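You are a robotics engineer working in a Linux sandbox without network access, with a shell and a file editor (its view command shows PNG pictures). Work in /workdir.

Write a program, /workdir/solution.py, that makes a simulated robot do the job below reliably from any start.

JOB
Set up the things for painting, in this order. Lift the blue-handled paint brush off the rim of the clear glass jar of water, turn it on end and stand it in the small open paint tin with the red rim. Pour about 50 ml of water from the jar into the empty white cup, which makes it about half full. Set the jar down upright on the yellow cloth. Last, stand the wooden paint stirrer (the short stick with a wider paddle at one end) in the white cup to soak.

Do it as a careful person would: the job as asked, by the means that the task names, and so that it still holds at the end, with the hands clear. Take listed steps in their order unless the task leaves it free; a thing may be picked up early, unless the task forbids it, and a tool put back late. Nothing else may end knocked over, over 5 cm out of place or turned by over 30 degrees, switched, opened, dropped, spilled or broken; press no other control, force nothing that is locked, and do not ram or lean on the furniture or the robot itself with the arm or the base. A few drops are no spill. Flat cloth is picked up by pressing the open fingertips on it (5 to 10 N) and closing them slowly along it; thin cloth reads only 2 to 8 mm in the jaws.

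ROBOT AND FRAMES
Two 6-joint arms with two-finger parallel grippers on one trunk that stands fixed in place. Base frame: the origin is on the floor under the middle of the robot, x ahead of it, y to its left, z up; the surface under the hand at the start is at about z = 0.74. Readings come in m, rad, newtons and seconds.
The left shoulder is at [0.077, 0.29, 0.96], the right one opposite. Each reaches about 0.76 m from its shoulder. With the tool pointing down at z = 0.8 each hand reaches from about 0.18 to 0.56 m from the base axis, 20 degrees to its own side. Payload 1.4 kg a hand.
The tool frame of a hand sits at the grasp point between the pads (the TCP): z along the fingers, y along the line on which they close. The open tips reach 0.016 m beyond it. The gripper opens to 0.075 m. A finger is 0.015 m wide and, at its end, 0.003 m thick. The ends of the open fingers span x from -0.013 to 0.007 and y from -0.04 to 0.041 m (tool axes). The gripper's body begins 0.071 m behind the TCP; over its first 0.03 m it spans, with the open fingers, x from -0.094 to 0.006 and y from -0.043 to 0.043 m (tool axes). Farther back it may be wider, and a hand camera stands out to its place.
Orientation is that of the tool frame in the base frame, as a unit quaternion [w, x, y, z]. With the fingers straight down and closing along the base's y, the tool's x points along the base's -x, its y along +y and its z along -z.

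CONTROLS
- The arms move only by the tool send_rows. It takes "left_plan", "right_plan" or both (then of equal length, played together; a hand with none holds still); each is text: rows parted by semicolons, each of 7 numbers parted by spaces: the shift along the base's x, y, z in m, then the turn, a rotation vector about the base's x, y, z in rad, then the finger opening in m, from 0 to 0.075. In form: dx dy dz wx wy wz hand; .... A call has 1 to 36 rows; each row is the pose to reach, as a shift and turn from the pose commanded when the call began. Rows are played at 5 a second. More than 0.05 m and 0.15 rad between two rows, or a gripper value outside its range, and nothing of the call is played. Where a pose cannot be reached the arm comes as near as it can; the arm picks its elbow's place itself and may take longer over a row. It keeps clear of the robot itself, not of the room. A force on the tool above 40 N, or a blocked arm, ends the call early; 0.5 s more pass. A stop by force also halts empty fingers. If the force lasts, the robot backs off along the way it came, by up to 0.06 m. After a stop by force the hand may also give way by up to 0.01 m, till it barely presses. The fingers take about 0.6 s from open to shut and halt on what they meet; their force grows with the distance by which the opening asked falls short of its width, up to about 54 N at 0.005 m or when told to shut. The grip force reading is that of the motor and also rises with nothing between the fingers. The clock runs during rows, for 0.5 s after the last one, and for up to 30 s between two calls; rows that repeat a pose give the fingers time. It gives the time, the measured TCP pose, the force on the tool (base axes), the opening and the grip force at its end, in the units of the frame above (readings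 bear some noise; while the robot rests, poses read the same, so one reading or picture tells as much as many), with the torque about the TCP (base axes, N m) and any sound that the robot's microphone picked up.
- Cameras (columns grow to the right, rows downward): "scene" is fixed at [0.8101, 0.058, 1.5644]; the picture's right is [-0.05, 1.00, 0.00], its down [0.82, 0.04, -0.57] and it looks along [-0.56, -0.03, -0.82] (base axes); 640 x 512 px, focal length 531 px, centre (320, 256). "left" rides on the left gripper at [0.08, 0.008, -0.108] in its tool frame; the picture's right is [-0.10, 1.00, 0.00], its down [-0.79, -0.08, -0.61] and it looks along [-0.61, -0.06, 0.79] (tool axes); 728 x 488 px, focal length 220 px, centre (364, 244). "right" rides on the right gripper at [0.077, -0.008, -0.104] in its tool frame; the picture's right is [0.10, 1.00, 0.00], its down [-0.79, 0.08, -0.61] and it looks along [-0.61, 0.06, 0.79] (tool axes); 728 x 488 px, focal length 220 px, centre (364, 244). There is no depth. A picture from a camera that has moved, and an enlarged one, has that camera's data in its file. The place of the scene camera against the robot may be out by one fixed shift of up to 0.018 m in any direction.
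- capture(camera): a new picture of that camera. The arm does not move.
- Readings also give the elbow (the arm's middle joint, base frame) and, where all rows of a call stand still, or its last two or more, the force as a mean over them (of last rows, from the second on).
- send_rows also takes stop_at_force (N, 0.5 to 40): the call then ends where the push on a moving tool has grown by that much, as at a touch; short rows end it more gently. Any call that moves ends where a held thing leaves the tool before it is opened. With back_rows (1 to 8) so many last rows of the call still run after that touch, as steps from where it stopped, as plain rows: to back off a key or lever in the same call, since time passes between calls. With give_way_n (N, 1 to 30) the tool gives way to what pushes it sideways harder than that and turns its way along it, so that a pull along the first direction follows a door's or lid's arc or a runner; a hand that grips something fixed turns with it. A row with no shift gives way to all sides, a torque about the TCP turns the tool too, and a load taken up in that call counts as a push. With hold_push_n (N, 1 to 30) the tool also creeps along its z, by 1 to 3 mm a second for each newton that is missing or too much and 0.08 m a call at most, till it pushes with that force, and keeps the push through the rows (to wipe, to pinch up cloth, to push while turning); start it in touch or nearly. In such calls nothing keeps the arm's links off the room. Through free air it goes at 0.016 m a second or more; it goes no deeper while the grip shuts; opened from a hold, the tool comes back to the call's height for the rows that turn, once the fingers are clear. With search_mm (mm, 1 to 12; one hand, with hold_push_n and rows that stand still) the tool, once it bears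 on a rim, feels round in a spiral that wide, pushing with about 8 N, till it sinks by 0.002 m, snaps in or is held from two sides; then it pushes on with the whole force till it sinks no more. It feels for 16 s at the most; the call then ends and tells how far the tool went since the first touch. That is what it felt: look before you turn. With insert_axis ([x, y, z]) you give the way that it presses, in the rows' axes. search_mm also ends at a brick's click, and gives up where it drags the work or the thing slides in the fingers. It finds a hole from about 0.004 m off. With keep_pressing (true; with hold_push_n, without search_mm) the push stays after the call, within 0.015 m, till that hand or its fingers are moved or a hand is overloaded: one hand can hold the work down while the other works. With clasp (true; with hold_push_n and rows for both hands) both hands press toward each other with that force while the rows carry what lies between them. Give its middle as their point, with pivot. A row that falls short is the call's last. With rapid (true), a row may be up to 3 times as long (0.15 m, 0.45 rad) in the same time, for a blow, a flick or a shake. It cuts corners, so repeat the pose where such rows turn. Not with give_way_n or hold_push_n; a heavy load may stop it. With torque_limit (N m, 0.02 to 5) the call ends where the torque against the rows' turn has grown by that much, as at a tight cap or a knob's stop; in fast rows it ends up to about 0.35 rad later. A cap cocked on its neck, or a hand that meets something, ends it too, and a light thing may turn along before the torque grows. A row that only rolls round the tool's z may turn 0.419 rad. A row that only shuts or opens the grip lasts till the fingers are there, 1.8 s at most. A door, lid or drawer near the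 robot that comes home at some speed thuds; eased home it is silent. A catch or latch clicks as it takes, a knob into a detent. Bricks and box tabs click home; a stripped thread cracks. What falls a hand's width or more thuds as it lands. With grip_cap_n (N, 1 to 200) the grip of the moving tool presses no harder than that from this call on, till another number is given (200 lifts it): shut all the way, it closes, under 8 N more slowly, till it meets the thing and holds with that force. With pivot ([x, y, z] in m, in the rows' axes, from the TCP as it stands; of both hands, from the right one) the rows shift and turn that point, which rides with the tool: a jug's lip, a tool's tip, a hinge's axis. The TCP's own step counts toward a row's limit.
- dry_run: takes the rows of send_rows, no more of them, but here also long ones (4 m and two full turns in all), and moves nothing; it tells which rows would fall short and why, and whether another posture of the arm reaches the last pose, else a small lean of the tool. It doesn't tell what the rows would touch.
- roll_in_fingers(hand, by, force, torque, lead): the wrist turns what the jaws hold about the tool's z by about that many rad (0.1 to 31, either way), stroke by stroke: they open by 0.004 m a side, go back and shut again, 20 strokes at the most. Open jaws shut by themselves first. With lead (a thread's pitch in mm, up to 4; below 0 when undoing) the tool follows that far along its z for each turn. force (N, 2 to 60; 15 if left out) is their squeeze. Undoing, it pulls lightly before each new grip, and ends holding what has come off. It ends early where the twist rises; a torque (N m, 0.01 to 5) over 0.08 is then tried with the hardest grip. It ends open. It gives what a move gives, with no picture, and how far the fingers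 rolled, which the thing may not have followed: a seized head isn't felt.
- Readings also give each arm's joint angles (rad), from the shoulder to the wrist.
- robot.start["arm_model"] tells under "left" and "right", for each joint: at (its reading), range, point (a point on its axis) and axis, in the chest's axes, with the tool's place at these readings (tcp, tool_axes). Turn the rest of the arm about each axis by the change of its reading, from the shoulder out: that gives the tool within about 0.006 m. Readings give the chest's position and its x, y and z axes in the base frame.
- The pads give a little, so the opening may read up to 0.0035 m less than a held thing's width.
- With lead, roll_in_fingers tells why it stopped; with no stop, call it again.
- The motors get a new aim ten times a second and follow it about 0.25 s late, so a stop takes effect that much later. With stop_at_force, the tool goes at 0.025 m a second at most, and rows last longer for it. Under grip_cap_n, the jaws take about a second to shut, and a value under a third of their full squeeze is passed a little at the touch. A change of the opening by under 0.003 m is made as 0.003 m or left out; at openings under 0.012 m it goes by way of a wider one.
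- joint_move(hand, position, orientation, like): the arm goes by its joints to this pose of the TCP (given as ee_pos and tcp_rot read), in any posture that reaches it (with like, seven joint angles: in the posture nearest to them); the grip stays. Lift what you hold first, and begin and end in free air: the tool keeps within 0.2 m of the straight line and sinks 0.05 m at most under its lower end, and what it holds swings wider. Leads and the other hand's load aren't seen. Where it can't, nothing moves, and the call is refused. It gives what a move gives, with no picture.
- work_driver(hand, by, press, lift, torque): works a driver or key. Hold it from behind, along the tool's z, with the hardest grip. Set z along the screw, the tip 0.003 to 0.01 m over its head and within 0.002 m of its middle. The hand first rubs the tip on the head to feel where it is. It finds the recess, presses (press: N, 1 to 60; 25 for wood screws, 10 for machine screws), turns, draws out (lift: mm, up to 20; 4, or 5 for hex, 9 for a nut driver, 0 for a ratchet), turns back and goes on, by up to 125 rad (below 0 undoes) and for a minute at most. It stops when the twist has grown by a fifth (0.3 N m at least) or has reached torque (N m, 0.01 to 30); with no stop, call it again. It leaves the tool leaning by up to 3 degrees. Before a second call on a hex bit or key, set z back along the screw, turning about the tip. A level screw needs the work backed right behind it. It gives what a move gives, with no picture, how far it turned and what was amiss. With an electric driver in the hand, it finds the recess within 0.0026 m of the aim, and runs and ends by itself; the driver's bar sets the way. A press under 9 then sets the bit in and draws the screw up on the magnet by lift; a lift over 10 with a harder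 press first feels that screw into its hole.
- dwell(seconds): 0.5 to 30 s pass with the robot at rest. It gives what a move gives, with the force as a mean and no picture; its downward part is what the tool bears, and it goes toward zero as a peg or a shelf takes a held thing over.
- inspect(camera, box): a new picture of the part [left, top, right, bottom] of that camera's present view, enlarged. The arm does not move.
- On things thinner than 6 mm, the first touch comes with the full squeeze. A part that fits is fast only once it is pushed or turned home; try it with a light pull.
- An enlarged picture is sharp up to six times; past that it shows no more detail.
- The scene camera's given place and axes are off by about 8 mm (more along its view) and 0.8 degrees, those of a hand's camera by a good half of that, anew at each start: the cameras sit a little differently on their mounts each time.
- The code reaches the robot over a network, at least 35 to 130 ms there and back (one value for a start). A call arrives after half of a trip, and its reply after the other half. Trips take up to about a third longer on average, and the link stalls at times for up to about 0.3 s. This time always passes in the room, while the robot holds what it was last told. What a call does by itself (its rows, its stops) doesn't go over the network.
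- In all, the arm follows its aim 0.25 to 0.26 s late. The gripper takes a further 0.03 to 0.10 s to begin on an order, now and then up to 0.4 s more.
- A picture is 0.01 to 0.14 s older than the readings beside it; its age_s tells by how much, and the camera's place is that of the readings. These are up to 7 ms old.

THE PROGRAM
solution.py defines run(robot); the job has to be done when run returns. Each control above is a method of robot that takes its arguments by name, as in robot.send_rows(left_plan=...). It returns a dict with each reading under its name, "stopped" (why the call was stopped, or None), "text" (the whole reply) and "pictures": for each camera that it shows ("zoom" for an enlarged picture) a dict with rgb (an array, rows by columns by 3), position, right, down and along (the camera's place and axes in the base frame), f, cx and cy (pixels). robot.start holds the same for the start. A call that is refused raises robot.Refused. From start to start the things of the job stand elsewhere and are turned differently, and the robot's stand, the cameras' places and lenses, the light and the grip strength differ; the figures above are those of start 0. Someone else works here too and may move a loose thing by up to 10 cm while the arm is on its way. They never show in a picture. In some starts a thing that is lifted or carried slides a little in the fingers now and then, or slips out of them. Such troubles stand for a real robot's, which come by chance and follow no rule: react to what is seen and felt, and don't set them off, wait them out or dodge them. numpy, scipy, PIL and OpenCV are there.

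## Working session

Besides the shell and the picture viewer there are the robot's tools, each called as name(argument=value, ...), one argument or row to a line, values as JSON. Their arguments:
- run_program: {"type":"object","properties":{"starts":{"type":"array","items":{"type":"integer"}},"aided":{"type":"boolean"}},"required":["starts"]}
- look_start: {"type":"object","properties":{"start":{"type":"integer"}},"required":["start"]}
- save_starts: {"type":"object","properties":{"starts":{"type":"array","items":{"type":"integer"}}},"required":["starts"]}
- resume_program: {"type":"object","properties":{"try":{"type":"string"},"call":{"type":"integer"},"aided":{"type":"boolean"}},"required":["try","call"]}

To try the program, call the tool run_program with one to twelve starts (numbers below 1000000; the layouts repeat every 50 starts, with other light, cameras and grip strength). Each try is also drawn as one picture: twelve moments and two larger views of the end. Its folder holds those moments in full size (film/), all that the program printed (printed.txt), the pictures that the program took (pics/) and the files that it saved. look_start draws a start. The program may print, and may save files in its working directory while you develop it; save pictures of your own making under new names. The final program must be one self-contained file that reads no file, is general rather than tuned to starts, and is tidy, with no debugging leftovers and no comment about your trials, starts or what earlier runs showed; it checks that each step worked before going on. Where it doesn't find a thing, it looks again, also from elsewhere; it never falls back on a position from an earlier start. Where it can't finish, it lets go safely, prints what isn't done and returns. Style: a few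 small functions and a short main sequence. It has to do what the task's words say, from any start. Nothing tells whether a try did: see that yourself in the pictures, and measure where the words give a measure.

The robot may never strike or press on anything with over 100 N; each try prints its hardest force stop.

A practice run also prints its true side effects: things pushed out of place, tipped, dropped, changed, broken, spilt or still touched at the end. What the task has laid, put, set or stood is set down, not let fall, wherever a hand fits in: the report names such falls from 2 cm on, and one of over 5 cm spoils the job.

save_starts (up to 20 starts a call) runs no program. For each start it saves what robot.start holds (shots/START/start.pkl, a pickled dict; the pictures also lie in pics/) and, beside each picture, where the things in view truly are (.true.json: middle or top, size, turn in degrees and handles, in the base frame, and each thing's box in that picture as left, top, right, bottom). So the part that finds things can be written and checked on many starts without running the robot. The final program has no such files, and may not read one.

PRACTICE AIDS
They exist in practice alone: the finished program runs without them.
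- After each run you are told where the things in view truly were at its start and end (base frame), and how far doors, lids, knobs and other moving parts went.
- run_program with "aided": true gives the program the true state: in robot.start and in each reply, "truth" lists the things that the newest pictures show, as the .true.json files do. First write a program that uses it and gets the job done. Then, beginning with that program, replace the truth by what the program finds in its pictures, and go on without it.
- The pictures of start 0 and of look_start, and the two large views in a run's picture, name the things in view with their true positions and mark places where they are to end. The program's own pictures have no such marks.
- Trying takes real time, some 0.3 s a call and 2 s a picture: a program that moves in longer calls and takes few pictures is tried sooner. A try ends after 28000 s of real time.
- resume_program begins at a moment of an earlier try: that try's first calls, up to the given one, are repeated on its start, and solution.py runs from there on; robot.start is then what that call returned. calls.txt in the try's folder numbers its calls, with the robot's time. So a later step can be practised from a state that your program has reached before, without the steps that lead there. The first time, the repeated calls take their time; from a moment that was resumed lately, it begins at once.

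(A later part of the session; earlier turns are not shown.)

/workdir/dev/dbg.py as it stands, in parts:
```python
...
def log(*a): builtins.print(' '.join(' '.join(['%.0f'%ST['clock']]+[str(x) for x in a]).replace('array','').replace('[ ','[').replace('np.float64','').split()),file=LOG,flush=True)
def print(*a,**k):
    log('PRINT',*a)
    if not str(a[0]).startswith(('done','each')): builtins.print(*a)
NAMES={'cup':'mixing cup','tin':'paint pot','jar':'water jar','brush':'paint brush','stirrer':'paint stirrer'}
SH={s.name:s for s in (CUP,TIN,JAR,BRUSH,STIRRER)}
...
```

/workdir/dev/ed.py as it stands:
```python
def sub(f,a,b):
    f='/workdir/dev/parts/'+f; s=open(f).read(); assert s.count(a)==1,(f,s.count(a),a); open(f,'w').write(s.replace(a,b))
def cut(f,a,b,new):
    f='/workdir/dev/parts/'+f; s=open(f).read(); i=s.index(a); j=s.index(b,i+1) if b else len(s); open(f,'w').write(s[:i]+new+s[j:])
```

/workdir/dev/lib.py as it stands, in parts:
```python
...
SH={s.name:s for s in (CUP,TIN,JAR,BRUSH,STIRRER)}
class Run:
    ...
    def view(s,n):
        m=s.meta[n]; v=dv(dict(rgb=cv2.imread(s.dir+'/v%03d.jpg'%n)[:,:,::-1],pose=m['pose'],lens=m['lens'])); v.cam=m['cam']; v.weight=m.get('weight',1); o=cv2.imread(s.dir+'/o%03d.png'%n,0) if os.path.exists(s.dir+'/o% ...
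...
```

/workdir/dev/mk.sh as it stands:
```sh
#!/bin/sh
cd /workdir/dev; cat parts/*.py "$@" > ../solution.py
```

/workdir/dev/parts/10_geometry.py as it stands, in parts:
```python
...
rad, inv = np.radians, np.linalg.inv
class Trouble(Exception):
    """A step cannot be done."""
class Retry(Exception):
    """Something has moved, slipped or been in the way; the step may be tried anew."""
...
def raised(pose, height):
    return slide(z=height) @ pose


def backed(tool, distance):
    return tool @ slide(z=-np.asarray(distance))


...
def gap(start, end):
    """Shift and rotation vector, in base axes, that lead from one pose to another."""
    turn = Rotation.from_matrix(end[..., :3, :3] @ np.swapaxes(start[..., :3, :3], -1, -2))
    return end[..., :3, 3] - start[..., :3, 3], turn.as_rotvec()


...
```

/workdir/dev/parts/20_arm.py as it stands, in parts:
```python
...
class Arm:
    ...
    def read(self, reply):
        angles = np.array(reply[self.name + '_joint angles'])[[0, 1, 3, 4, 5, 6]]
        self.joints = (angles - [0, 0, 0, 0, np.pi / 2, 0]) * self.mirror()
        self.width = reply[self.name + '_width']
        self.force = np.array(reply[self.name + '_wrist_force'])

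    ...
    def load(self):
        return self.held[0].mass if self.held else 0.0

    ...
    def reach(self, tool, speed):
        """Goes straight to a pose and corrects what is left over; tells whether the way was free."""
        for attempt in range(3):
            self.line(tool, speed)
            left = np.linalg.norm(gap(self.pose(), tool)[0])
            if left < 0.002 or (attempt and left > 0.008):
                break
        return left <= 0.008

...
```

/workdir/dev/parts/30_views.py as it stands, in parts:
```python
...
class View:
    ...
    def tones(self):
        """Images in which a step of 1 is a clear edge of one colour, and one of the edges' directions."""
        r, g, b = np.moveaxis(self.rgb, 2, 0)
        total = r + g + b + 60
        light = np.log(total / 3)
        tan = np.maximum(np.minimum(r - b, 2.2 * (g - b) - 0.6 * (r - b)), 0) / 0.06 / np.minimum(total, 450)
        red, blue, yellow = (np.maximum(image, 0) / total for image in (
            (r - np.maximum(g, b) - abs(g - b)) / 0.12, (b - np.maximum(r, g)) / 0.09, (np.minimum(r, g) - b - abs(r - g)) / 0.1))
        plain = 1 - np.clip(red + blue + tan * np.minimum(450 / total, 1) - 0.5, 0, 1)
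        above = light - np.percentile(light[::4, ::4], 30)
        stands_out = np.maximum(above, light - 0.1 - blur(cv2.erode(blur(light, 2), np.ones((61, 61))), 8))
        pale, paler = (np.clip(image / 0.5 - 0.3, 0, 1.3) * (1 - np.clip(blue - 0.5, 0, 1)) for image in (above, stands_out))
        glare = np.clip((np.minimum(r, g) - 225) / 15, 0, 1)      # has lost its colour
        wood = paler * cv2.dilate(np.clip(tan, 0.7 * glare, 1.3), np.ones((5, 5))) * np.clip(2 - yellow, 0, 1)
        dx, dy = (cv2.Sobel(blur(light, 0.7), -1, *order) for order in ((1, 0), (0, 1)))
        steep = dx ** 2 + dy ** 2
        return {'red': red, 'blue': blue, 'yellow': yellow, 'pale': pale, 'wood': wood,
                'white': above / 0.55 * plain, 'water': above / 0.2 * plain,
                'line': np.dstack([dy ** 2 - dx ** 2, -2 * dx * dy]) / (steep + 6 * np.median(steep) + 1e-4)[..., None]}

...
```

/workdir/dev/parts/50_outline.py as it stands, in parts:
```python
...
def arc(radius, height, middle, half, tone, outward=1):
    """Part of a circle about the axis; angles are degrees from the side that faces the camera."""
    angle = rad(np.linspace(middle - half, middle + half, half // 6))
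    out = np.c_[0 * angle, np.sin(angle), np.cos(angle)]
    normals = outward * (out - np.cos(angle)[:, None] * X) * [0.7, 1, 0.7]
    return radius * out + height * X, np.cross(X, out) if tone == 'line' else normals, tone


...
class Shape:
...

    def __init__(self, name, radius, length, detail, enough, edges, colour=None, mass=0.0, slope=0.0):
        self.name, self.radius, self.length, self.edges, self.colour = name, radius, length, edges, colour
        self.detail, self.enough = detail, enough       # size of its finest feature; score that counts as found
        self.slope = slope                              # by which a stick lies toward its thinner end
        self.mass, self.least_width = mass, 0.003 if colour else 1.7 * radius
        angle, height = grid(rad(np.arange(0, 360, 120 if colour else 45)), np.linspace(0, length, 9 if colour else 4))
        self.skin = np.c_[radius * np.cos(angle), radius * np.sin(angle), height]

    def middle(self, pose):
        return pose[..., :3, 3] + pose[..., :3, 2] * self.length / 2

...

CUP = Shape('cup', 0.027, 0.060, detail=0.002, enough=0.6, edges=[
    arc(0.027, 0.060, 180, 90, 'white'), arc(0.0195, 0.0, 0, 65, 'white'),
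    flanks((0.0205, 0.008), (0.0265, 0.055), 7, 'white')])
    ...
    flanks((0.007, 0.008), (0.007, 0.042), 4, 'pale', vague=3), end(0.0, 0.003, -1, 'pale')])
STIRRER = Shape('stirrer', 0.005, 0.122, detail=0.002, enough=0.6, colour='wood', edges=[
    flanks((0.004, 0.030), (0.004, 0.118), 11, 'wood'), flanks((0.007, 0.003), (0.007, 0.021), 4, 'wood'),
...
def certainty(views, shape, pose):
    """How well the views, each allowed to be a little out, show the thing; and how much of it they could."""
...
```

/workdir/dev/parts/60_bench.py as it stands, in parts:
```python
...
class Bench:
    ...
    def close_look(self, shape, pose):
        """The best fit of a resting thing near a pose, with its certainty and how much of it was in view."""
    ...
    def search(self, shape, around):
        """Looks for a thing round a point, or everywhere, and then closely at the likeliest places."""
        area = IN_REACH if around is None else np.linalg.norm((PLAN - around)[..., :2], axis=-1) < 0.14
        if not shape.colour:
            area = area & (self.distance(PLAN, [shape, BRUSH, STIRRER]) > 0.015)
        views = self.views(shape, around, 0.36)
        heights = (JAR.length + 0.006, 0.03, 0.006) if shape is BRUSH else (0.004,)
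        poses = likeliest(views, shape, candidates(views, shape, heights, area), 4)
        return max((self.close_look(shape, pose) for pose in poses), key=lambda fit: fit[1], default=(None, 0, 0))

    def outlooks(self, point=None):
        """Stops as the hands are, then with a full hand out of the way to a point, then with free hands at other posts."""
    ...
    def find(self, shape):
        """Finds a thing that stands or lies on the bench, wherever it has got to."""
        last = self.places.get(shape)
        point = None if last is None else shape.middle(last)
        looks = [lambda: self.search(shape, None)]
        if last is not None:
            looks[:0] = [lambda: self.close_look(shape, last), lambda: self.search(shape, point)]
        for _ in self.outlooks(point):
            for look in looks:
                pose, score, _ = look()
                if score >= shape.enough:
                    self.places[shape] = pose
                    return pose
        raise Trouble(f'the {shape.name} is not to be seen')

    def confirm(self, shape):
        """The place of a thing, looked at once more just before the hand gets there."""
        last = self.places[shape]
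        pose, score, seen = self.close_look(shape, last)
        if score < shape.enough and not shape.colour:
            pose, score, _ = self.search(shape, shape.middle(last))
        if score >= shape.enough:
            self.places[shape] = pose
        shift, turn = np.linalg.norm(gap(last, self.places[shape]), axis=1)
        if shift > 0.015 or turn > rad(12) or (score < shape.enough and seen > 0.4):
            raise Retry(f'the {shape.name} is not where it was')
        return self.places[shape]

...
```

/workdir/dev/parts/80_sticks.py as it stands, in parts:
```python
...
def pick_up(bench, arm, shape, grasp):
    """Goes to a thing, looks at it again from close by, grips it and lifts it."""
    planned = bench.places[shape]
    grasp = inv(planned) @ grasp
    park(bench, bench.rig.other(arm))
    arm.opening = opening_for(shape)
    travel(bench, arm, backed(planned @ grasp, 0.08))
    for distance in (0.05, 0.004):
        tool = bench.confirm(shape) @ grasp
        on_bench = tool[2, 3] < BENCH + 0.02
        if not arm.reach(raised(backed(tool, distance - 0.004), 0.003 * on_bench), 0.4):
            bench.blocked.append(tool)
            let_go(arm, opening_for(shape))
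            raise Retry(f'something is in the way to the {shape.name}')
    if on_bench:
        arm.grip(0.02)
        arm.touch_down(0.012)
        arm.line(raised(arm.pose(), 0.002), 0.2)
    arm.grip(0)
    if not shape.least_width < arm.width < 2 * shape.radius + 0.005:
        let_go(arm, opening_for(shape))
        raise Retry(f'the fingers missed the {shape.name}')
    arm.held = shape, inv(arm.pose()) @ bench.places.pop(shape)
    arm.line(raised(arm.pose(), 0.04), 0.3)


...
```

View /workdir/dev/m0.png

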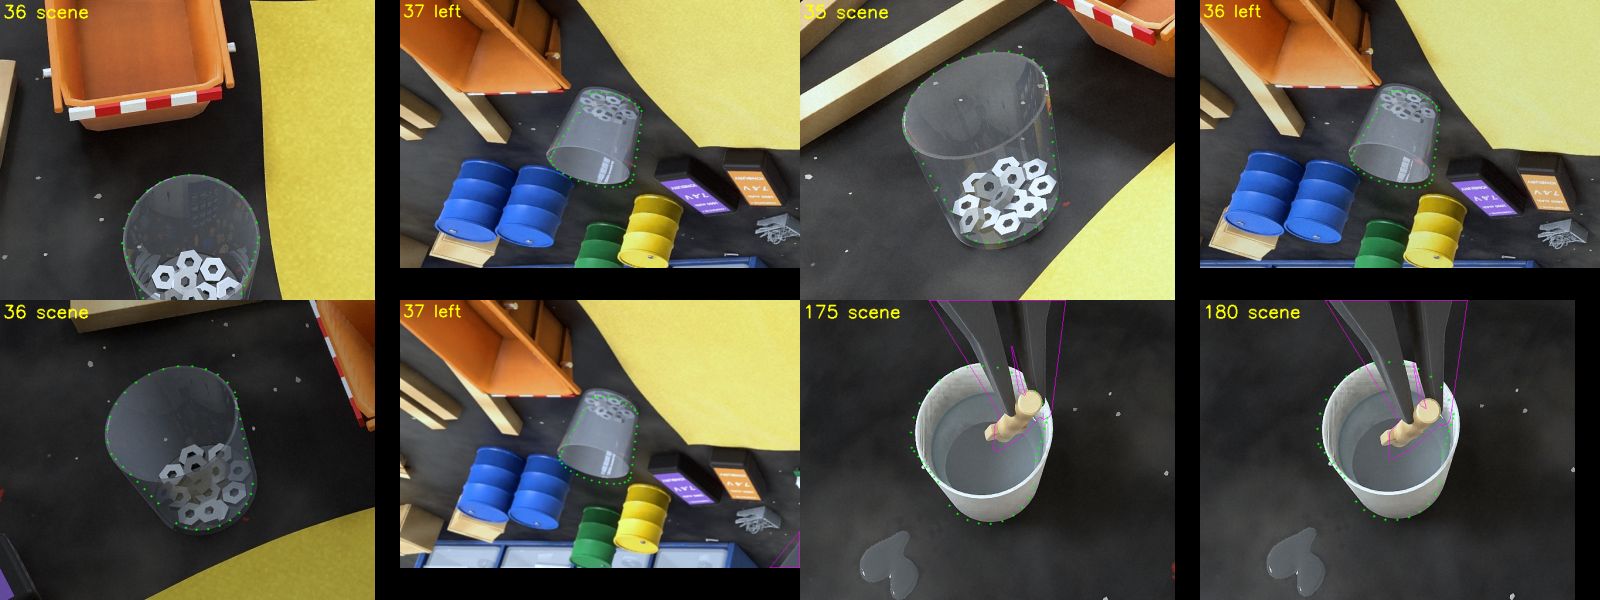

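```bash
cd /workdir/dev && python3 - <<'E'
from ed import *
sub('50_outline.py','''enough, edges, colour=None, mass=0.0, slope=0.0):''','''enough, edges, sure=None, colour=None, mass=0.0, slope=0.0):''')
sub('50_outline.py','''        self.slope = slope   ''','''        self.sure = sure or enough                      # the same at a new place, where it may be a lookalike
        self.slope = slope   ''')
sub('50_outline.py','''detail=0.002, enough=0.6, edges=[''','''detail=0.002, enough=0.6, sure=0.77, edges=[''')
sub('50_outline.py','''detail=0.002, enough=0.6, colour='wood',''','''detail=0.002, enough=0.58, sure=0.65, colour='wood',''')
sub('60_bench.py','''"""Looks for a thing round a point, or everywhere, and then closely at the likeliest places."""''','''"""Looks for a thing round a point, or everywhere, then closely at the likeliest places; tells whether it is found."""''')
sub('60_bench.py','''        return max((self.close_look(shape, pose) for pose in poses), key=lambda fit: fit[1], default=(None, 0, 0))
''','''        pose, score, _ = max((self.close_look(shape, pose) for pose in poses), key=lambda fit: fit[1], default=(None, 0, 0))
        if score >= shape.sure:
            self.places[shape] = pose
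        return score >= shape.sure

    def still_there(self, shape):
        """Whether a thing is seen about where it was, and how much of that place is in view."""
        pose, score, seen = self.close_look(shape, self.places[shape])
        if score >= shape.enough:
            self.places[shape] = pose
        return score >= shape.enough, seen
''')
cut('60_bench.py','''        last = self.places.get(shape)
''','''        raise Trouble(f'the {shape.name} is not to be seen')''','''        known = shape in self.places
        point = shape.middle(self.places[shape]) if known else None
        for _ in self.outlooks(point):
            if (known and (self.still_there(shape)[0] or self.search(shape, point))) or self.search(shape, None):
                return self.places[shape]
''')
cut('60_bench.py','''        pose, score, seen = self.close_look(shape, last)
        if score < shape.enough and not shape.colour:''','''            raise Retry(f'the {shape.name} is not where it was')''','''        found, seen = self.still_there(shape)
        found = found or (not shape.colour and self.search(shape, shape.middle(last)))
        shift, turn = np.linalg.norm(gap(last, self.places[shape]), axis=1)
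        if shift > 0.015 or turn > rad(12) or (not found and seen > 0.4):
''')
E
sed -n '55,110p' parts/60_bench.py; grep -h "fit cup" ../runs/03[45]*/log.txt ../runs/02[67]*/log.txt | awk '$1<130' | grep -E "err \[-?[0-9]\.[0-9]? -?[0-9]\.[0-9]? " | awk '{print $5}' | sort | head -5; ./mk.sh dbg.py
```

```text
            return rated(refine(views, shape, pose, middle, [0.03, 0.03, 0, 0, 0, 0]))
        same, flipped = (rated(refine(views, shape, middle @ spin(0, turn) @ inv(middle) @ pose, middle,
                                      [0, 0.012, 0.05, 0.1, 0, 0])) for turn in (0, np.pi))
        best = flipped if flipped[1] * min(flipped[2] / (same[2] + 1e-6), 1) > same[1] + 0.05 else same
        if 0.2 < best[1] < 0.75:
            slanted = [rated(propped(views, shape, fit[0])) for fit in (same, flipped)]
            better = [fit for fit in slanted if fit[1] > best[1] + 0.12 and witnesses(fit[0]) > 1]
            best = max(better, key=lambda fit: fit[1] * fit[2], default=best)
        return best

    def search(self, shape, around):
        """Looks for a thing round a point, or everywhere, then closely at the likeliest places; tells whether it is found."""
        area = IN_REACH if around is None else np.linalg.norm((PLAN - around)[..., :2], axis=-1) < 0.14
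        if not shape.colour:
            area = area & (self.distance(PLAN, [shape, BRUSH, STIRRER]) > 0.015)
        views = self.views(shape, around, 0.36)
        heights = (JAR.length + 0.006, 0.03, 0.006) if shape is BRUSH else (0.004,)
        poses = likeliest(views, shape, candidates(views, shape, heights, area), 4)
        pose, score, _ = max((self.close_look(shape, pose) for pose in poses), key=lambda fit: fit[1], default=(None, 0, 0))
        if score >= shape.sure:
            self.places[shape] = pose
        return score >= shape.sure

    def still_there(self, shape):
        """Whether a thing is seen about where it was, and how much of that place is in view."""
        pose, score, seen = self.close_look(shape, self.places[shape])
        if score >= shape.enough:
            self.places[shape] = pose
        return score >= shape.enough, seen

    def outlooks(self, point=None):
        """Stops as the hands are, then with a full hand out of the way to a point, then with free hands at other posts."""
        yield
        for arm in self.rig.arms:
            if arm.held and point is not None:
                uncover(self, arm, point)
                yield
        for joints in [PARK, *LOOKOUTS]:
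            for arm in self.rig.arms:
                if not arm.held and go_to_post(self, arm, joints):
                    yield
                    park(self, arm)

    def find(self, shape):
        """Finds a thing that stands or lies on the bench, wherever it has got to."""
        known = shape in self.places
        point = shape.middle(self.places[shape]) if known else None
        for _ in self.outlooks(point):
            if (known and (self.still_there(shape)[0] or self.search(shape, point))) or self.search(shape, None):
                return self.places[shape]
        raise Trouble(f'the {shape.name} is not to be seen')

    def confirm(self, shape):
        """The place of a thing, looked at once more just before the hand gets there."""
        last = self.places[shape]
        found, seen = self.still_there(shape)
0.78/3.0
0.79/3.0
0.83/3.0
0.83/3.0
0.87/3.0
```

run_program(
  starts=[86,87,88,89,50,51,52],
  aided=true,
)

```text
start 86: the program ran to its end; ended at 390 s after 317 calls; force stops 0; side effects: none; picture: runs/036_start86/film.png
truly, at the start (base frame, m): paint brush middle [0.356, 0.071, 0.83], turned -90.0 degrees; paint pot middle [0.295, 0.302, 0.763], turned -23.0 degrees; water jar middle [0.355, 0.07, 0.782], turned -90.0 degrees; mixing cup middle [0.347, -0.091, 0.77], turned 66.0 degrees; yellow duster middle [0.573, 0.106, 0.74], its own corners [[0.473, 0.21, 0.741], [0.467, 0.012, 0.741], [0.666, 0.006, 0.742], [0.672, 0.203, 0.741]], 100% lying open; paint stirrer middle [0.232, -0.144, 0.744], turned -21.0 degrees; stray screw middle [0.43, 0.305, 0.742], turned -35.0 degrees; model skip middle [0.48, -0.045, 0.763], turned 0.0 degrees; spare wheel middle [0.47, -0.295, 0.751], turned -90.0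 degrees; model timber middle [0.535, -0.188, 0.747], turned -85.0 degrees; model timber middle [0.56, -0.125, 0.747], turned -104.0 degrees; spare floor panel middle [0.495, 0.4, 0.744], turned -90.0 degrees; model timber middle [0.55, -0.21, 0.747], turned -86.0 degrees; cup of nuts middle [0.605, -0.035, 0.77], turned -90.0 degrees
truly, at the end (base frame, m): paint brush middle [0.304, 0.323, 0.823], turned -105.0 degrees; paint pot middle [0.298, 0.305, 0.763], turned -22.0 degrees; water jar middle [0.57, 0.099, 0.783], turned -138.0 degrees; mixing cup middle [0.347, -0.091, 0.77], turned 66.0 degrees; yellow duster middle [0.573, 0.106, 0.74], its own corners [[0.473, 0.21, 0.741], [0.467, 0.012, 0.741], [0.666, 0.006, 0.742], [0.672, 0.203, 0.741]], 100% lying open; paint stirrer middle [0.347, -0.073, 0.797], turned -89.0 degrees; near cab door middle [0.175, -0.595, 0.899], turned to 0.0 degrees (shut 0.0, open 80.0); far cab door middle [0.349, -0.595, 0.899], turned to 0.0 degrees (shut 0.0, open 80.0); stray screw middle [0.43, 0.305, 0.742], turned -35.0 degrees; spare wheel middle [0.47, -0.295, 0.751], turned -90.0 degrees; model truck middle [0.262, -0.807, 0.885], turned -90.0 degrees; green battery middle [0.48, -0.4, 0.75], turned -86.0 degrees; spare floor panel middle [0.495, 0.4, 0.744], turned -90.0 degrees; stray screw middle [0.432, -0.107, 0.742], turned -106.0 degrees
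truly, parts that move: near cab door turns from 0 (shut) to 80 (open) degrees: 0 at the start, 0 to 0 on the way, 0 at the end; far cab door turns from 0 (shut) to 80 (open) degrees: 0 at the start, 0 to 0 on the way, 0 at the end
cup 49.5942347176059 jar 133.28108658084278 54.67942013573037
the stirrer had to be laid where it is easier to take; trying again

start 87: the program ran to its end; ended at 378 s after 306 calls; force stops 0; side effects: none; picture: runs/036_start87/film.png
truly, at the start (base frame, m): paint brush middle [0.52, -0.016, 0.83], turned -45.0 degrees; paint pot middle [0.361, 0.014, 0.763], turned 86.0 degrees; water jar middle [0.52, -0.017, 0.782], turned -45.0 degrees; mixing cup middle [0.593, -0.078, 0.77], turned -70.0 degrees; yellow duster middle [0.648, 0.162, 0.74], its own corners [[0.504, 0.165, 0.741], [0.64, 0.021, 0.741], [0.785, 0.157, 0.742], [0.649, 0.301, 0.741]], 100% lying open; paint stirrer middle [0.604, -0.239, 0.744], turned -100.0 degrees; spare floor panel middle [0.385, 0.315, 0.744], turned -45.0 degrees; loading ramp middle [0.207, 0.458, 0.746], turned -45.0 degrees
truly, at the end (base frame, m): paint brush middle [0.366, -0.02, 0.807], turned 95.0 degrees; paint pot middle [0.362, 0.018, 0.763], turned 87.0 degrees; water jar middle [0.592, 0.168, 0.783], turned -75.0 degrees; mixing cup middle [0.593, -0.078, 0.77], turned -70.0 degrees; yellow duster middle [0.648, 0.162, 0.74], its own corners [[0.504, 0.165, 0.741], [0.64, 0.021, 0.741], [0.785, 0.157, 0.742], [0.649, 0.301, 0.741]], 100% lying open; paint stirrer middle [0.61, -0.084, 0.797], turned 163.0 degrees; stray screw middle [0.262, 0.323, 0.742], turned -66.0 degrees; spare floor panel middle [0.385, 0.315, 0.744], turned -45.0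 degrees; loading ramp middle [0.207, 0.458, 0.746], turned -45.0 degrees; plywood bracket blank middle [0.332, 0.481, 0.742], turned -58.0 degrees; sanding block middle [0.435, 0.456, 0.753], turned 43.0 degrees; red bracket blank middle [0.307, 0.559, 0.742], turned -21.0 degrees; white bracket blank middle [0.23, 0.583, 0.742], turned -45.0 degrees; drill switch middle [0.418, 0.552, 0.754], turned to -0.0 degrees (shut 0.0, open 24.0); drill chuck middle [0.437, 0.649, 0.861], turned to 0.0 degrees (shut 0.0, open 360.0); drill feed handle middle [0.471, 0.68, 0.969], slid to -0.0 (shut 0.0, open 0.03)
truly, parts that move: drill switch turns from 0 (shut) to 24 (open) degrees: -0 at the start, -0 to -0 on the way, -0 at the end; drill chuck turns from 0 (shut) to 360 (open) degrees: 0 at the start, 0 to 0 on the way, 0 at the end; drill feed handle slides from 0 (shut) to 30 (open) mm: -0 at the start, -0 to -0 on the way, -0 at the end; charger start button slides from 0 (shut) to 2 (open) mm: -0 at the start, -0 to -0 on the way, -0 at the end
cup 50.83761686581105 jar 134.64807208423605 52.91053609490665

start 88: the program ran to its end; ended at 369 s after 299 calls; force stops 0; side effects: none; picture: runs/036_start88/film.png
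truly, at the start (base frame, m): paint brush middle [0.406, 0.071, 0.83], turned -90.0 degrees; paint pot middle [0.421, 0.288, 0.763], turned -44.0 degrees; water jar middle [0.405, 0.07, 0.782], turned -90.0 degrees; mixing cup middle [0.428, -0.042, 0.77], turned -113.0 degrees; yellow duster middle [0.623, 0.106, 0.74], its own corners [[0.523, 0.21, 0.741], [0.517, 0.012, 0.741], [0.716, 0.006, 0.742], [0.722, 0.203, 0.741]], 100% lying open; paint stirrer middle [0.347, -0.12, 0.744], turned 86.0 degrees; model skip middle [0.53, -0.045, 0.763], turned 0.0 degrees; spare wheel middle [0.52, -0.295, 0.751], turned -90.0 degrees; model timber middle [0.585, -0.188, 0.747], turned -85.0 degrees; spare floor panel middle [0.545, 0.4, 0.744], turned -90.0 degrees; model timber middle [0.61, -0.125, 0.747], turned -104.0 degrees; model timber middle [0.6, -0.21, 0.747], turned -86.0 degrees
truly, at the end (base frame, m): paint brush middle [0.429, 0.304, 0.823], turned -107.0 degrees; paint pot middle [0.423, 0.289, 0.763], turned -45.0 degrees; water jar middle [0.602, 0.081, 0.783], turned -120.0 degrees; mixing cup middle [0.428, -0.042, 0.77], turned -113.0 degrees; yellow duster middle [0.623, 0.106, 0.74], its own corners [[0.523, 0.21, 0.741], [0.517, 0.012, 0.741], [0.716, 0.006, 0.742], [0.722, 0.203, 0.741]], 100% lying open; paint stirrer middle [0.423, -0.026, 0.798], turned -78.0 degrees; near cab door middle [0.225, -0.595, 0.899], turned to 0.0 degrees (shut 0.0, open 80.0); far cab door middle [0.399, -0.595, 0.899], turned to 0.0 degrees (shut 0.0, open 80.0); model truck middle [0.312, -0.807, 0.885], turned -90.0 degrees; truck front wheels middle [0.312, -0.615, 0.783], turned to -0.0 degrees (shut 0.0, open 360.0); spare wheel middle [0.52, -0.295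, 0.751], turned -90.0 degrees; green battery middle [0.53, -0.4, 0.75], turned -86.0 degrees; spare floor panel middle [0.545, 0.4, 0.744], turned -90.0 degrees; stray screw middle [0.482, -0.107, 0.742], turned -106.0 degrees
truly, parts that move: truck front wheels turns from 0 (shut) to 360 (open) degrees: -0 at the start, -0 to -0 on the way, -0 at the end; far cab door turns from 0 (shut) to 80 (open) degrees: 0 at the start, 0 to 0 on the way, 0 at the end; near cab door turns from 0 (shut) to 80 (open) degrees: 0 at the start, 0 to 0 on the way, 0 at the end
cup 50.83761686581105 jar 133.28108658084278 54.90107656888965

start 89: the program ran to its end; ended at 373 s after 301 calls; force stops 0; side effects: none; picture: runs/036_start89/film.png
truly, at the start (base frame, m): paint brush middle [0.406, 0.071, 0.83], turned -90.0 degrees; paint pot middle [0.363, 0.252, 0.763], turned 60.0 degrees; water jar middle [0.405, 0.07, 0.782], turned -90.0 degrees; mixing cup middle [0.409, -0.014, 0.77], turned -91.0 degrees; yellow duster middle [0.623, 0.106, 0.74], its own corners [[0.523, 0.21, 0.741], [0.517, 0.012, 0.741], [0.716, 0.006, 0.742], [0.722, 0.203, 0.741]], 100% lying open; paint stirrer middle [0.38, -0.18, 0.744], turned 69.0 degrees; model skip middle [0.53, -0.045, 0.763], turned 0.0 degrees; spare wheel middle [0.52, -0.295, 0.751], turned -90.0 degrees; model timber middle [0.585, -0.188, 0.747], turned -85.0 degrees; model timber middle [0.61, -0.125, 0.747], turned -104.0 degrees; spare floor panel middle [0.545, 0.4, 0.744], turned -90.0 degrees; model timber middle [0.6, -0.21, 0.747], turned -86.0 degrees
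truly, at the end (base frame, m): paint brush middle [0.349, 0.223, 0.806], turned 60.0 degrees; paint pot middle [0.367, 0.254, 0.763], turned 60.0 degrees; water jar middle [0.584, 0.084, 0.783], turned -150.0 degrees; mixing cup middle [0.41, -0.013, 0.77], turned -92.0 degrees; yellow duster middle [0.623, 0.106, 0.74], its own corners [[0.523, 0.21, 0.741], [0.517, 0.012, 0.741], [0.716, 0.006, 0.742], [0.722, 0.203, 0.741]], 100% lying open; paint stirrer middle [0.424, -0.023, 0.797], turned 144.0 degrees; near cab door middle [0.225, -0.595, 0.899], turned to 0.0 degrees (shut 0.0, open 80.0); far cab door middle [0.399, -0.595, 0.899], turned to 0.0 degrees (shut 0.0, open 80.0); model truck middle [0.312, -0.807, 0.885], turned -90.0 degrees; truck front wheels middle [0.312, -0.615, 0.783], turned to -0.0 degrees (shut 0.0, open 360.0); spare wheel middle [0.52, -0.295, 0.751], turned -90.0 degrees; green battery middle [0.53, -0.4, 0.75], turned -86.0 degrees; spare floor panel middle [0.545, 0.4, 0.744], turned -90.0 degrees
truly, parts that move: far cab door turns from 0 (shut) to 80 (open) degrees: 0 at the start, 0 to 0 on the way, 0 at the end; truck front wheels turns from 0 (shut) to 360 (open) degrees: -0 at the start, -0 to -0 on the way, -0 at the end; near cab door turns from 0 (shut) to 80 (open) degrees: 0 at the start, 0 to 0 on the way, 0 at the end
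cup 52.09116838625133 jar 131.91410107744954 47.56994272332226

start 50: the program ran to its end; ended at 398 s after 311 calls; force stops 0; side effects: none; picture: runs/036_start50/film.png
truly, at the start (base frame, m): paint brush middle [0.406, 0.071, 0.83], turned -90.0 degrees; paint pot middle [0.415, 0.186, 0.763], turned 24.0 degrees; water jar middle [0.405, 0.07, 0.782], turned -90.0 degrees; mixing cup middle [0.372, -0.047, 0.77], turned 180.0 degrees; yellow duster middle [0.623, 0.106, 0.74], its own corners [[0.523, 0.21, 0.741], [0.517, 0.012, 0.741], [0.716, 0.006, 0.742], [0.722, 0.203, 0.741]], 100% lying open; paint stirrer middle [0.242, -0.168, 0.744], turned -148.0 degrees; model skip middle [0.53, -0.045, 0.763], turned 0.0 degrees; spare wheel middle [0.52, -0.295, 0.751], turned -90.0 degrees; model timber middle [0.585, -0.188, 0.747], turned -85.0 degrees; model timber middle [0.61, -0.125, 0.747], turned -104.0 degrees; model timber middle [0.6, -0.21, 0.747], turned -86.0 degrees; cup of nuts middle [0.655, -0.035, 0.77], turned -90.0 degrees; green battery middle [0.53, -0.4, 0.75], turned -86.0 degrees; spare floor panel middle [0.545, 0.4, 0.744], turned -90.0 degrees; model pallet middle [0.625, -0.305, 0.745], turned -99.0 degrees
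truly, at the end (base frame, m): paint brush middle [0.414, 0.2, 0.823], turned 139.0 degrees; paint pot middle [0.416, 0.19, 0.763], turned 25.0 degrees; water jar middle [0.575, 0.085, 0.783], turned -106.0 degrees; mixing cup middle [0.375, -0.045, 0.77], turned 180.0 degrees; yellow duster middle [0.623, 0.106, 0.74], its own corners [[0.523, 0.21, 0.741], [0.517, 0.012, 0.741], [0.716, 0.006, 0.742], [0.722, 0.203, 0.741]], 100% lying open; paint stirrer middle [0.374, -0.028, 0.798], turned -90.0 degrees; near cab door middle [0.225, -0.595, 0.899], turned to 0.0 degrees (shut 0.0, open 80.0); far cab door middle [0.399, -0.595, 0.899], turned to 0.0 degrees (shut 0.0, open 80.0); model truck middle [0.312, -0.807, 0.885], turned -90.0 degrees; spare wheel middle [0.52, -0.295, 0.751], turned -90.0 degrees; green battery middle [0.53, -0.4, 0.75], turned -86.0 degrees
truly, parts that move: near cab door turns from 0 (shut) to 80 (open) degrees: 0 at the start, 0 to 0 on the way, 0 at the end; far cab door turns from 0 (shut) to 80 (open) degrees: 0 at the start, 0 to 0 on the way, 0 at the end
cup 51.254335397068374 jar 133.28108658084278 53.328687340032644

start 51: the program ran to its end; ended at 424 s after 358 calls; force stops 0; side effects: none; picture: runs/036_start51/film.png
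truly, at the start (base frame, m): paint brush middle [0.406, 0.071, 0.83], turned -90.0 degrees; paint pot middle [0.327, 0.288, 0.763], turned 4.0 degrees; water jar middle [0.405, 0.07, 0.782], turned -90.0 degrees; mixing cup middle [0.412, -0.012, 0.77], turned 175.0 degrees; yellow duster middle [0.623, 0.106, 0.74], its own corners [[0.523, 0.21, 0.741], [0.517, 0.012, 0.741], [0.716, 0.006, 0.742], [0.722, 0.203, 0.741]], 100% lying open; paint stirrer middle [0.399, -0.241, 0.744], turned 105.0 degrees; stray screw middle [0.48, 0.305, 0.742], turned -35.0 degrees; model skip middle [0.53, -0.045, 0.763], turned 0.0 degrees; spare floor panel middle [0.545, 0.4, 0.744], turned -90.0 degrees; spare wheel middle [0.52, -0.295, 0.751], turned -90.0 degrees; model timber middle [0.585, -0.188, 0.747], turned -85.0 degrees; model timber middle [0.61, -0.125, 0.747], turned -104.0 degrees
truly, at the end (base frame, m): paint brush middle [0.334, 0.304, 0.823], turned -106.0 degrees; paint pot middle [0.328, 0.288, 0.763], turned 4.0 degrees; water jar middle [0.608, 0.089, 0.783], turned 14.0 degrees; mixing cup middle [0.413, -0.011, 0.77], turned 175.0 degrees; yellow duster middle [0.623, 0.106, 0.74], its own corners [[0.523, 0.21, 0.741], [0.517, 0.012, 0.741], [0.716, 0.006, 0.742], [0.722, 0.203, 0.741]], 100% lying open; paint stirrer middle [0.41, 0.006, 0.797], turned -82.0 degrees; near cab door middle [0.225, -0.595, 0.899], turned to 0.0 degrees (shut 0.0, open 80.0); far cab door middle [0.399, -0.595, 0.899], turned to 0.0 degrees (shut 0.0, open 80.0); stray screw middle [0.48, 0.305, 0.742], turned -35.0 degrees; model truck middle [0.312, -0.807, 0.885], turned -90.0 degrees; stray screw middle [0.491, -0.231, 0.742], turned 20.0 degrees; spare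 wheel middle [0.52, -0.295, 0.751], turned -90.0 degrees; truck front wheels middle [0.312, -0.615, 0.783], turned to -0.0 degrees (shut 0.0, open 360.0); green battery middle [0.53, -0.4, 0.75], turned -86.0 degrees; spare floor panel middle [0.545, 0.4, 0.744], turned -90.0 degrees
truly, parts that move: near cab door turns from 0 (shut) to 80 (open) degrees: 0 at the start, 0 to 0 on the way, 0 at the end; far cab door turns from 0 (shut) to 80 (open) degrees: 0 at the start, 0 to 0 on the way, 0 at the end; truck front wheels turns from 0 (shut) to 360 (open) degrees: -0 at the start, -0 to -0 on the way, -0 at the end
something is in the way to the jar; trying again
cup 48.77094248363378 jar 133.28108658084278 50.79917127173374

start 52: the program ran to its end; ended at 420 s after 322 calls; force stops 0; side effects: none; picture: runs/036_start52/film.png
truly, at the start (base frame, m): paint brush middle [0.356, 0.071, 0.83], turned -90.0 degrees; paint pot middle [0.353, 0.179, 0.763], turned -60.0 degrees; water jar middle [0.355, 0.07, 0.782], turned -90.0 degrees; mixing cup middle [0.366, -0.015, 0.77], turned -69.0 degrees; yellow duster middle [0.573, 0.106, 0.74], its own corners [[0.473, 0.21, 0.741], [0.467, 0.012, 0.741], [0.666, 0.006, 0.742], [0.672, 0.203, 0.741]], 100% lying open; paint stirrer middle [0.218, -0.166, 0.744], turned -62.0 degrees; model skip middle [0.48, -0.045, 0.763], turned 0.0 degrees; model timber middle [0.535, -0.188, 0.747], turned -85.0 degrees; spare wheel middle [0.47, -0.295, 0.751], turned -90.0 degrees; model timber middle [0.56, -0.125, 0.747], turned -104.0 degrees; model timber middle [0.55, -0.21, 0.747], turned -86.0 degrees; spare floor panel middle [0.495, 0.4, 0.744], turned -90.0 degrees; cup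 of nuts middle [0.605, -0.035, 0.77], turned -90.0 degrees
truly, at the end (base frame, m): paint brush middle [0.354, 0.161, 0.823], turned 103.0 degrees; paint pot middle [0.353, 0.177, 0.763], turned -59.0 degrees; water jar middle [0.534, 0.079, 0.783], turned -135.0 degrees; mixing cup middle [0.368, -0.013, 0.77], turned -69.0 degrees; yellow duster middle [0.573, 0.106, 0.74], its own corners [[0.473, 0.21, 0.741], [0.467, 0.012, 0.741], [0.666, 0.006, 0.742], [0.672, 0.203, 0.741]], 100% lying open; paint stirrer middle [0.37, 0.004, 0.797], turned -93.0 degrees; near cab door middle [0.175, -0.595, 0.899], turned to 0.0 degrees (shut 0.0, open 80.0); far cab door middle [0.349, -0.595, 0.899], turned to 0.0 degrees (shut 0.0, open 80.0); spare wheel middle [0.47, -0.295, 0.751], turned -90.0 degrees; model truck middle [0.262, -0.807, 0.885], turned -90.0 degrees; green battery middle [0.48, -0.4, 0.75], turned -86.0 degrees; spare floor panel middle [0.495, 0.4, 0.744], turned -90.0 degrees; stray screw middle [0.432, -0.107, 0.742], turned -106.0 degrees
truly, parts that move: near cab door turns from 0 (shut) to 80 (open) degrees: 0 at the start, 0 to 0 on the way, 0 at the end; far cab door turns from 0 (shut) to 80 (open) degrees: 0 at the start, 0 to 0 on the way, 0 at the end; truck front wheels turns from 0 (shut) to 360 (open) degrees: -0 at the start, -0 to -0 on the way, -0 at the end
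cup 52.51128591213854 jar 132.59759382914615 47.99538184736112
the stirrer had to be laid where it is easier to take; trying again
```

```bash
cd /workdir/dev && cat > w27.py <<'E'
exec(open('/workdir/dev/lib.py').read())
VAR=[(0,0.55),(0.2,0.5),(0.3,0.45),(0.4,0.4)]
out=[]
for d in sorted(glob.glob('/workdir/runs/0[23][0-9]_*'))[int(sys.argv[1])::2]:
    name=d.split('/')[-1]
    if not os.path.exists(d+'/dbg.pkl') or int(name[:3])<25: continue
    R=Run(name); k=0
    for f in R.fits:
        if f['shape'] not in('cup','tin') or not f.get('truth') or 'seen' not in f: continue
        sh=SH[f['shape']]; e=np.linalg.norm(sh.middle(f['pose'])-f['truth']['centre']); s=f['each'][0]
        kind='true' if e<0.012 and f['seen']>0.4 else 'false' if e>0.04 else None
        if not kind or (kind=='true' and s>0.9 and np.random.rand()>0.15) or (kind=='false' and s<0.45): continue
        V=[R.view(n) for n in f['views']]; W=[v.tones['white'].copy() for v in V]; sc=[]
        for a,b in VAR:
            for v,w in zip(V,W):
                r,g,bb=np.moveaxis(v.rgb,2,0); light=np.log((r+g+bb+60)/3); above=light-np.percentile(light[::4,::4],30)
                plain=np.where(abs(above)>1e-4,w*0.55/np.where(abs(above)>1e-4,above,1),1)
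                v.tones['white']=((np.maximum(above-a,0) if a else above)/b*plain).astype(np.float32)
            sc.append(certainty(V,sh,f['pose'])[0])
        out.append((sh.name,kind,name,f['views'][0],sc))
pickle.dump(out,open('w27_%s.pkl'%sys.argv[1],'wb'))
E
python3 w27.py 0 & python3 w27.py 1; wait; python3 - <<'E'
import pickle,numpy as np
np.set_printoptions(precision=2,suppress=True,linewidth=200)
o=pickle.load(open('w27_0.pkl','rb'))+pickle.load(open('w27_1.pkl','rb'))
for s,k in (('cup','true'),('cup','false'),('tin','true')):
    A=np.array([r[4] for r in o if r[:2]==(s,k)]); print(s,k,len(A))
    for c in np.sort(A,0).T: print('  ',c[-8:] if k=='false' else c[:12],'%.2f'%np.median(c))
E
grep -B12 -A8 "in the way" ../runs/036_start51/log.txt | cut -c1-170
```

```text
cup true 154
   [0.55 0.61 0.62 0.64 0.68 0.68 0.69 0.69 0.69 0.7  0.72 0.73] 0.86
   [0.5  0.5  0.52 0.53 0.53 0.53 0.56 0.56 0.57 0.57 0.58 0.58] 0.72
   [0.47 0.48 0.49 0.49 0.5  0.53 0.53 0.54 0.54 0.54 0.55 0.55] 0.69
   [0.44 0.44 0.45 0.47 0.47 0.47 0.49 0.5  0.5  0.51 0.52 0.53] 0.65
cup false 37
   [0.68 0.68 0.69 0.7  0.71 0.71 0.73 0.73] 0.61
   [0.46 0.47 0.47 0.48 0.5  0.52 0.53 0.56] 0.41
   [0.4  0.41 0.41 0.42 0.43 0.44 0.47 0.5 ] 0.34
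   [0.32 0.33 0.34 0.35 0.38 0.38 0.39 0.41] 0.28
tin true 64
   [0.74 0.76 0.77 0.77 0.78 0.78 0.78 0.78 0.79 0.8  0.81 0.81] 0.92
   [0.74 0.76 0.77 0.77 0.78 0.78 0.78 0.78 0.78 0.8  0.8  0.8 ] 0.92
   [0.74 0.76 0.77 0.77 0.77 0.78 0.78 0.78 0.78 0.8  0.8  0.8 ] 0.91
   [0.74 0.76 0.76 0.77 0.77 0.77 0.78 0.78 0.78 0.8  0.8  0.8 ] 0.91
247 fit brush v137 0.99/2.0 (s99/10 l99/10) d [1.1 9.4 4.6] 4 tilt 1 err [-11.6 3. 4.6] 90 0.744
247 CHECKPOINT step 184 381MB
247 persist #184 None (127s)
247 PRINT done: stand the brush in the tin
247 fit cup v139 0.90/2.8 (s87/10 l97/8 r93/10) d [-0.1 -0. 0. ] 0 tilt 0 err [-6.6 2.4 0. ] 0 0.74
247 fit jar v142 0.69/3.0 (s61/10 l87/10 r83/10) d [1.9 -1.4 0. ] 0 tilt 0 err [-7.5 2.3 0.5] 0 0.74
247 PRINT each gauge [134.6 25.3 134.6 41.4 133.3 53. ]
247 best_jar_grasp #196 ('left', ([-28.6, 27.7, 120.4, 2. , 25.1, 40.1]), 'down 55') (4s)
260 travel #197 ('left', ([-22.9, 13.9, 121.6, 17.9, 27. , 46.2])) (9s)
260 fit jar v151 0.72/2.6 (s56/6 l79/10 r82/10) d [1. -0.5 0. ] 0 tilt 0 err [-6.5 1.8 0.5] 0 0.74
264 reach #202 (np.False_, 'left', ([-6.6, 2.9, -3.5]), 'w74.3', ([1.1, -0.8, -2.2])) (4s)
265 grip #203 w74.3 (2s)
267 PRINT something is in the way to the jar; trying again
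267 fit cup v154 0.87/2.4 (s87/10 l92/4 r85/10) d [0.7 0.6 0. ] 0 tilt 0 err [-5.9 3. 0. ] 0 0.74
267 fit jar v157 0.71/2.9 (s57/9 l79/10 r84/10) d [-0.1 0.5 0. ] 0 tilt 0 err [-6.6 2.3 0.5] 0 0.74
267 PRINT each gauge [136. 24.2 133.3 48.4 132.6 53.7]
267 best_jar_grasp #216 ('left', ([-26.2, 35.4, 105.3, 27.7, 34.8, 75.8]), 'down 55') (2s)
275 travel #217 ('left', ([-19.3, 28.3, 99.2, 45.1, 35.7, 84.7])) (7s)
275 fit jar v166 0.79/2.5 (s71/5 l81/10 r85/10) d [-0.5 -0.8 0. ] 0 tilt 0 err [-7.1 1.6 0.5] 0 0.74
279 reach #222 (np.True_, 'left', ([1. , 0.2, 0.5]), 'w74.3', ([-2.8, 0. , 0. ])) (4s)
279 fit jar v169 0.73/2.4 (s58/4 l80/10 r68/10) d [1.5 -2.1 0. ] 0 tilt 0 err [-5.6 -0.5 0.5] 0 0.74
```

```bash
cd /workdir/dev && cat > w28.py <<'E'
exec(open('/workdir/dev/lib.py').read())
out=[]
O=pickle.load(open('w27_%s.pkl'%sys.argv[1],'rb'))
import copy
C2=copy.copy(CUP); C2.edges=[CUP.edges[0][:2]+('bright',)]+CUP.edges[1:]
for s,kind,name,v0,_ in O:
    if s!='cup': continue
    R=Run(name); f=[f for f in R.fits if f['views'][0]==v0 and f['shape']=='cup'][0]
    V=[R.view(n) for n in f['views']]; sc=[certainty(V,CUP,f['pose'])[0]]
    for a,b in ((0.3,0.45),(0.4,0.4),(0.5,0.35)):
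        for v in V: v.tones['bright']=np.maximum(v.tones['white']*0.55-a,0)/b
        sc.append(certainty(V,C2,f['pose'])[0])
    out.append((kind,name,v0,sc))
pickle.dump(out,open('w28_%s.pkl'%sys.argv[1],'wb'))
E
python3 w28.py 0 & python3 w28.py 1; wait; python3 - <<'E'
import pickle,numpy as np
np.set_printoptions(precision=2,suppress=True,linewidth=200)
o=pickle.load(open('w28_0.pkl','rb'))+pickle.load(open('w28_1.pkl','rb'))
for k,sel in (('true',lambda r:True),('true',lambda r:r[2]<45),('false',lambda r:True)):
    A=np.array([r[3] for r in o if r[0]==k and sel(r)]); print(k,len(A))
    for c in np.sort(A,0).T: print('  ',c[-8:] if k=='false' else c[:12],'%.2f'%np.median(c))
E
```

```text
true 154
   [0.55 0.61 0.62 0.64 0.68 0.68 0.69 0.69 0.69 0.7  0.72 0.73] 0.86
   [0.57 0.6  0.62 0.64 0.67 0.67 0.68 0.68 0.69 0.69 0.71 0.73] 0.86
   [0.58 0.59 0.63 0.64 0.66 0.67 0.68 0.68 0.69 0.69 0.71 0.73] 0.86
   [0.58 0.58 0.64 0.64 0.65 0.67 0.68 0.68 0.68 0.7  0.71 0.72] 0.86
true 16
   [0.73 0.79 0.79 0.82 0.83 0.83 0.84 0.86 0.86 0.88 0.9  0.9 ] 0.86
   [0.73 0.78 0.78 0.82 0.82 0.83 0.84 0.87 0.87 0.87 0.9  0.9 ] 0.87
   [0.73 0.78 0.78 0.81 0.82 0.82 0.84 0.86 0.87 0.87 0.89 0.9 ] 0.87
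   [0.73 0.78 0.79 0.81 0.81 0.81 0.84 0.86 0.87 0.88 0.89 0.9 ] 0.87
false 37
   [0.68 0.68 0.69 0.7  0.71 0.71 0.73 0.73] 0.61
   [0.54 0.55 0.55 0.57 0.57 0.59 0.6  0.62] 0.48
   [0.51 0.51 0.52 0.52 0.52 0.54 0.56 0.59] 0.44
   [0.46 0.46 0.47 0.49 0.49 0.49 0.52 0.54] 0.40
```

```bash
cd /workdir/dev && python3 - <<'E'
from ed import *
sub('30_views.py',"""                'white': above / 0.55 * plain, 'water': above / 0.2 * plain,
""","""                'white': above * plain / 0.55, 'bright': np.maximum(above * plain - 0.5, 0) / 0.35, 'water': above * plain / 0.2,
""")
sub('50_outline.py',"""sure=0.77, edges=[
    arc(0.027, 0.060, 180, 90, 'white')""","""sure=0.68, edges=[
    arc(0.027, 0.060, 180, 90, 'bright')""")
sub('20_arm.py','''corrects what is left over; tells whether the way was free."""''','''corrects what is left over; tells how far off it remains."""''')
sub('20_arm.py','return left <= 0.008','return left')
sub('80_sticks.py','''    for distance in (0.05, 0.004):
''','''    for distance, tolerance in ((0.046, 0.02), (0, 0.008)):
''')
sub('80_sticks.py','if not arm.reach(raised(backed(tool, distance - 0.004), 0.003 * on_bench), 0.4):','if arm.reach(raised(backed(tool, distance), 0.003 * on_bench), 0.4) > tolerance:')
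E
grep -n "reach(" parts/*.py; ./mk.sh dbg.py; grep -h " reach #" ../runs/03[456]*/log.txt | sed 's/.*(\[\([^]]*\)\]), .w.*/\1/' | python3 -c "
import sys,numpy as np
v=np.array([[float(x) for x in l.replace(',',' ').split()] for l in sys.stdin]); n=np.linalg.norm(v,axis=1); print(len(n),np.percentile(n,[50,75,90,95,99]).round(1),np.sort(n)[-12:].round(1))"
```

```text
parts/20_arm.py:157:    def reach(self, tool, speed):
parts/80_sticks.py:22:        if arm.reach(raised(backed(tool, distance), 0.003 * on_bench), 0.4) > tolerance:
parts/80_sticks.py:87:    arm.reach(tool_for(arm, raised(rest, 0.008)), 0.3)
parts/80_sticks.py:228:        arm.reach(tool_for(arm, bench.confirm(vessel) @ pose), 0.3)
238 [1.3 1.8 2.9 3.9 7.1] [ 3.9  4.2  4.3  4.6  4.6  4.9  5.   5.1  5.4  8.   9.8 11.7]
```

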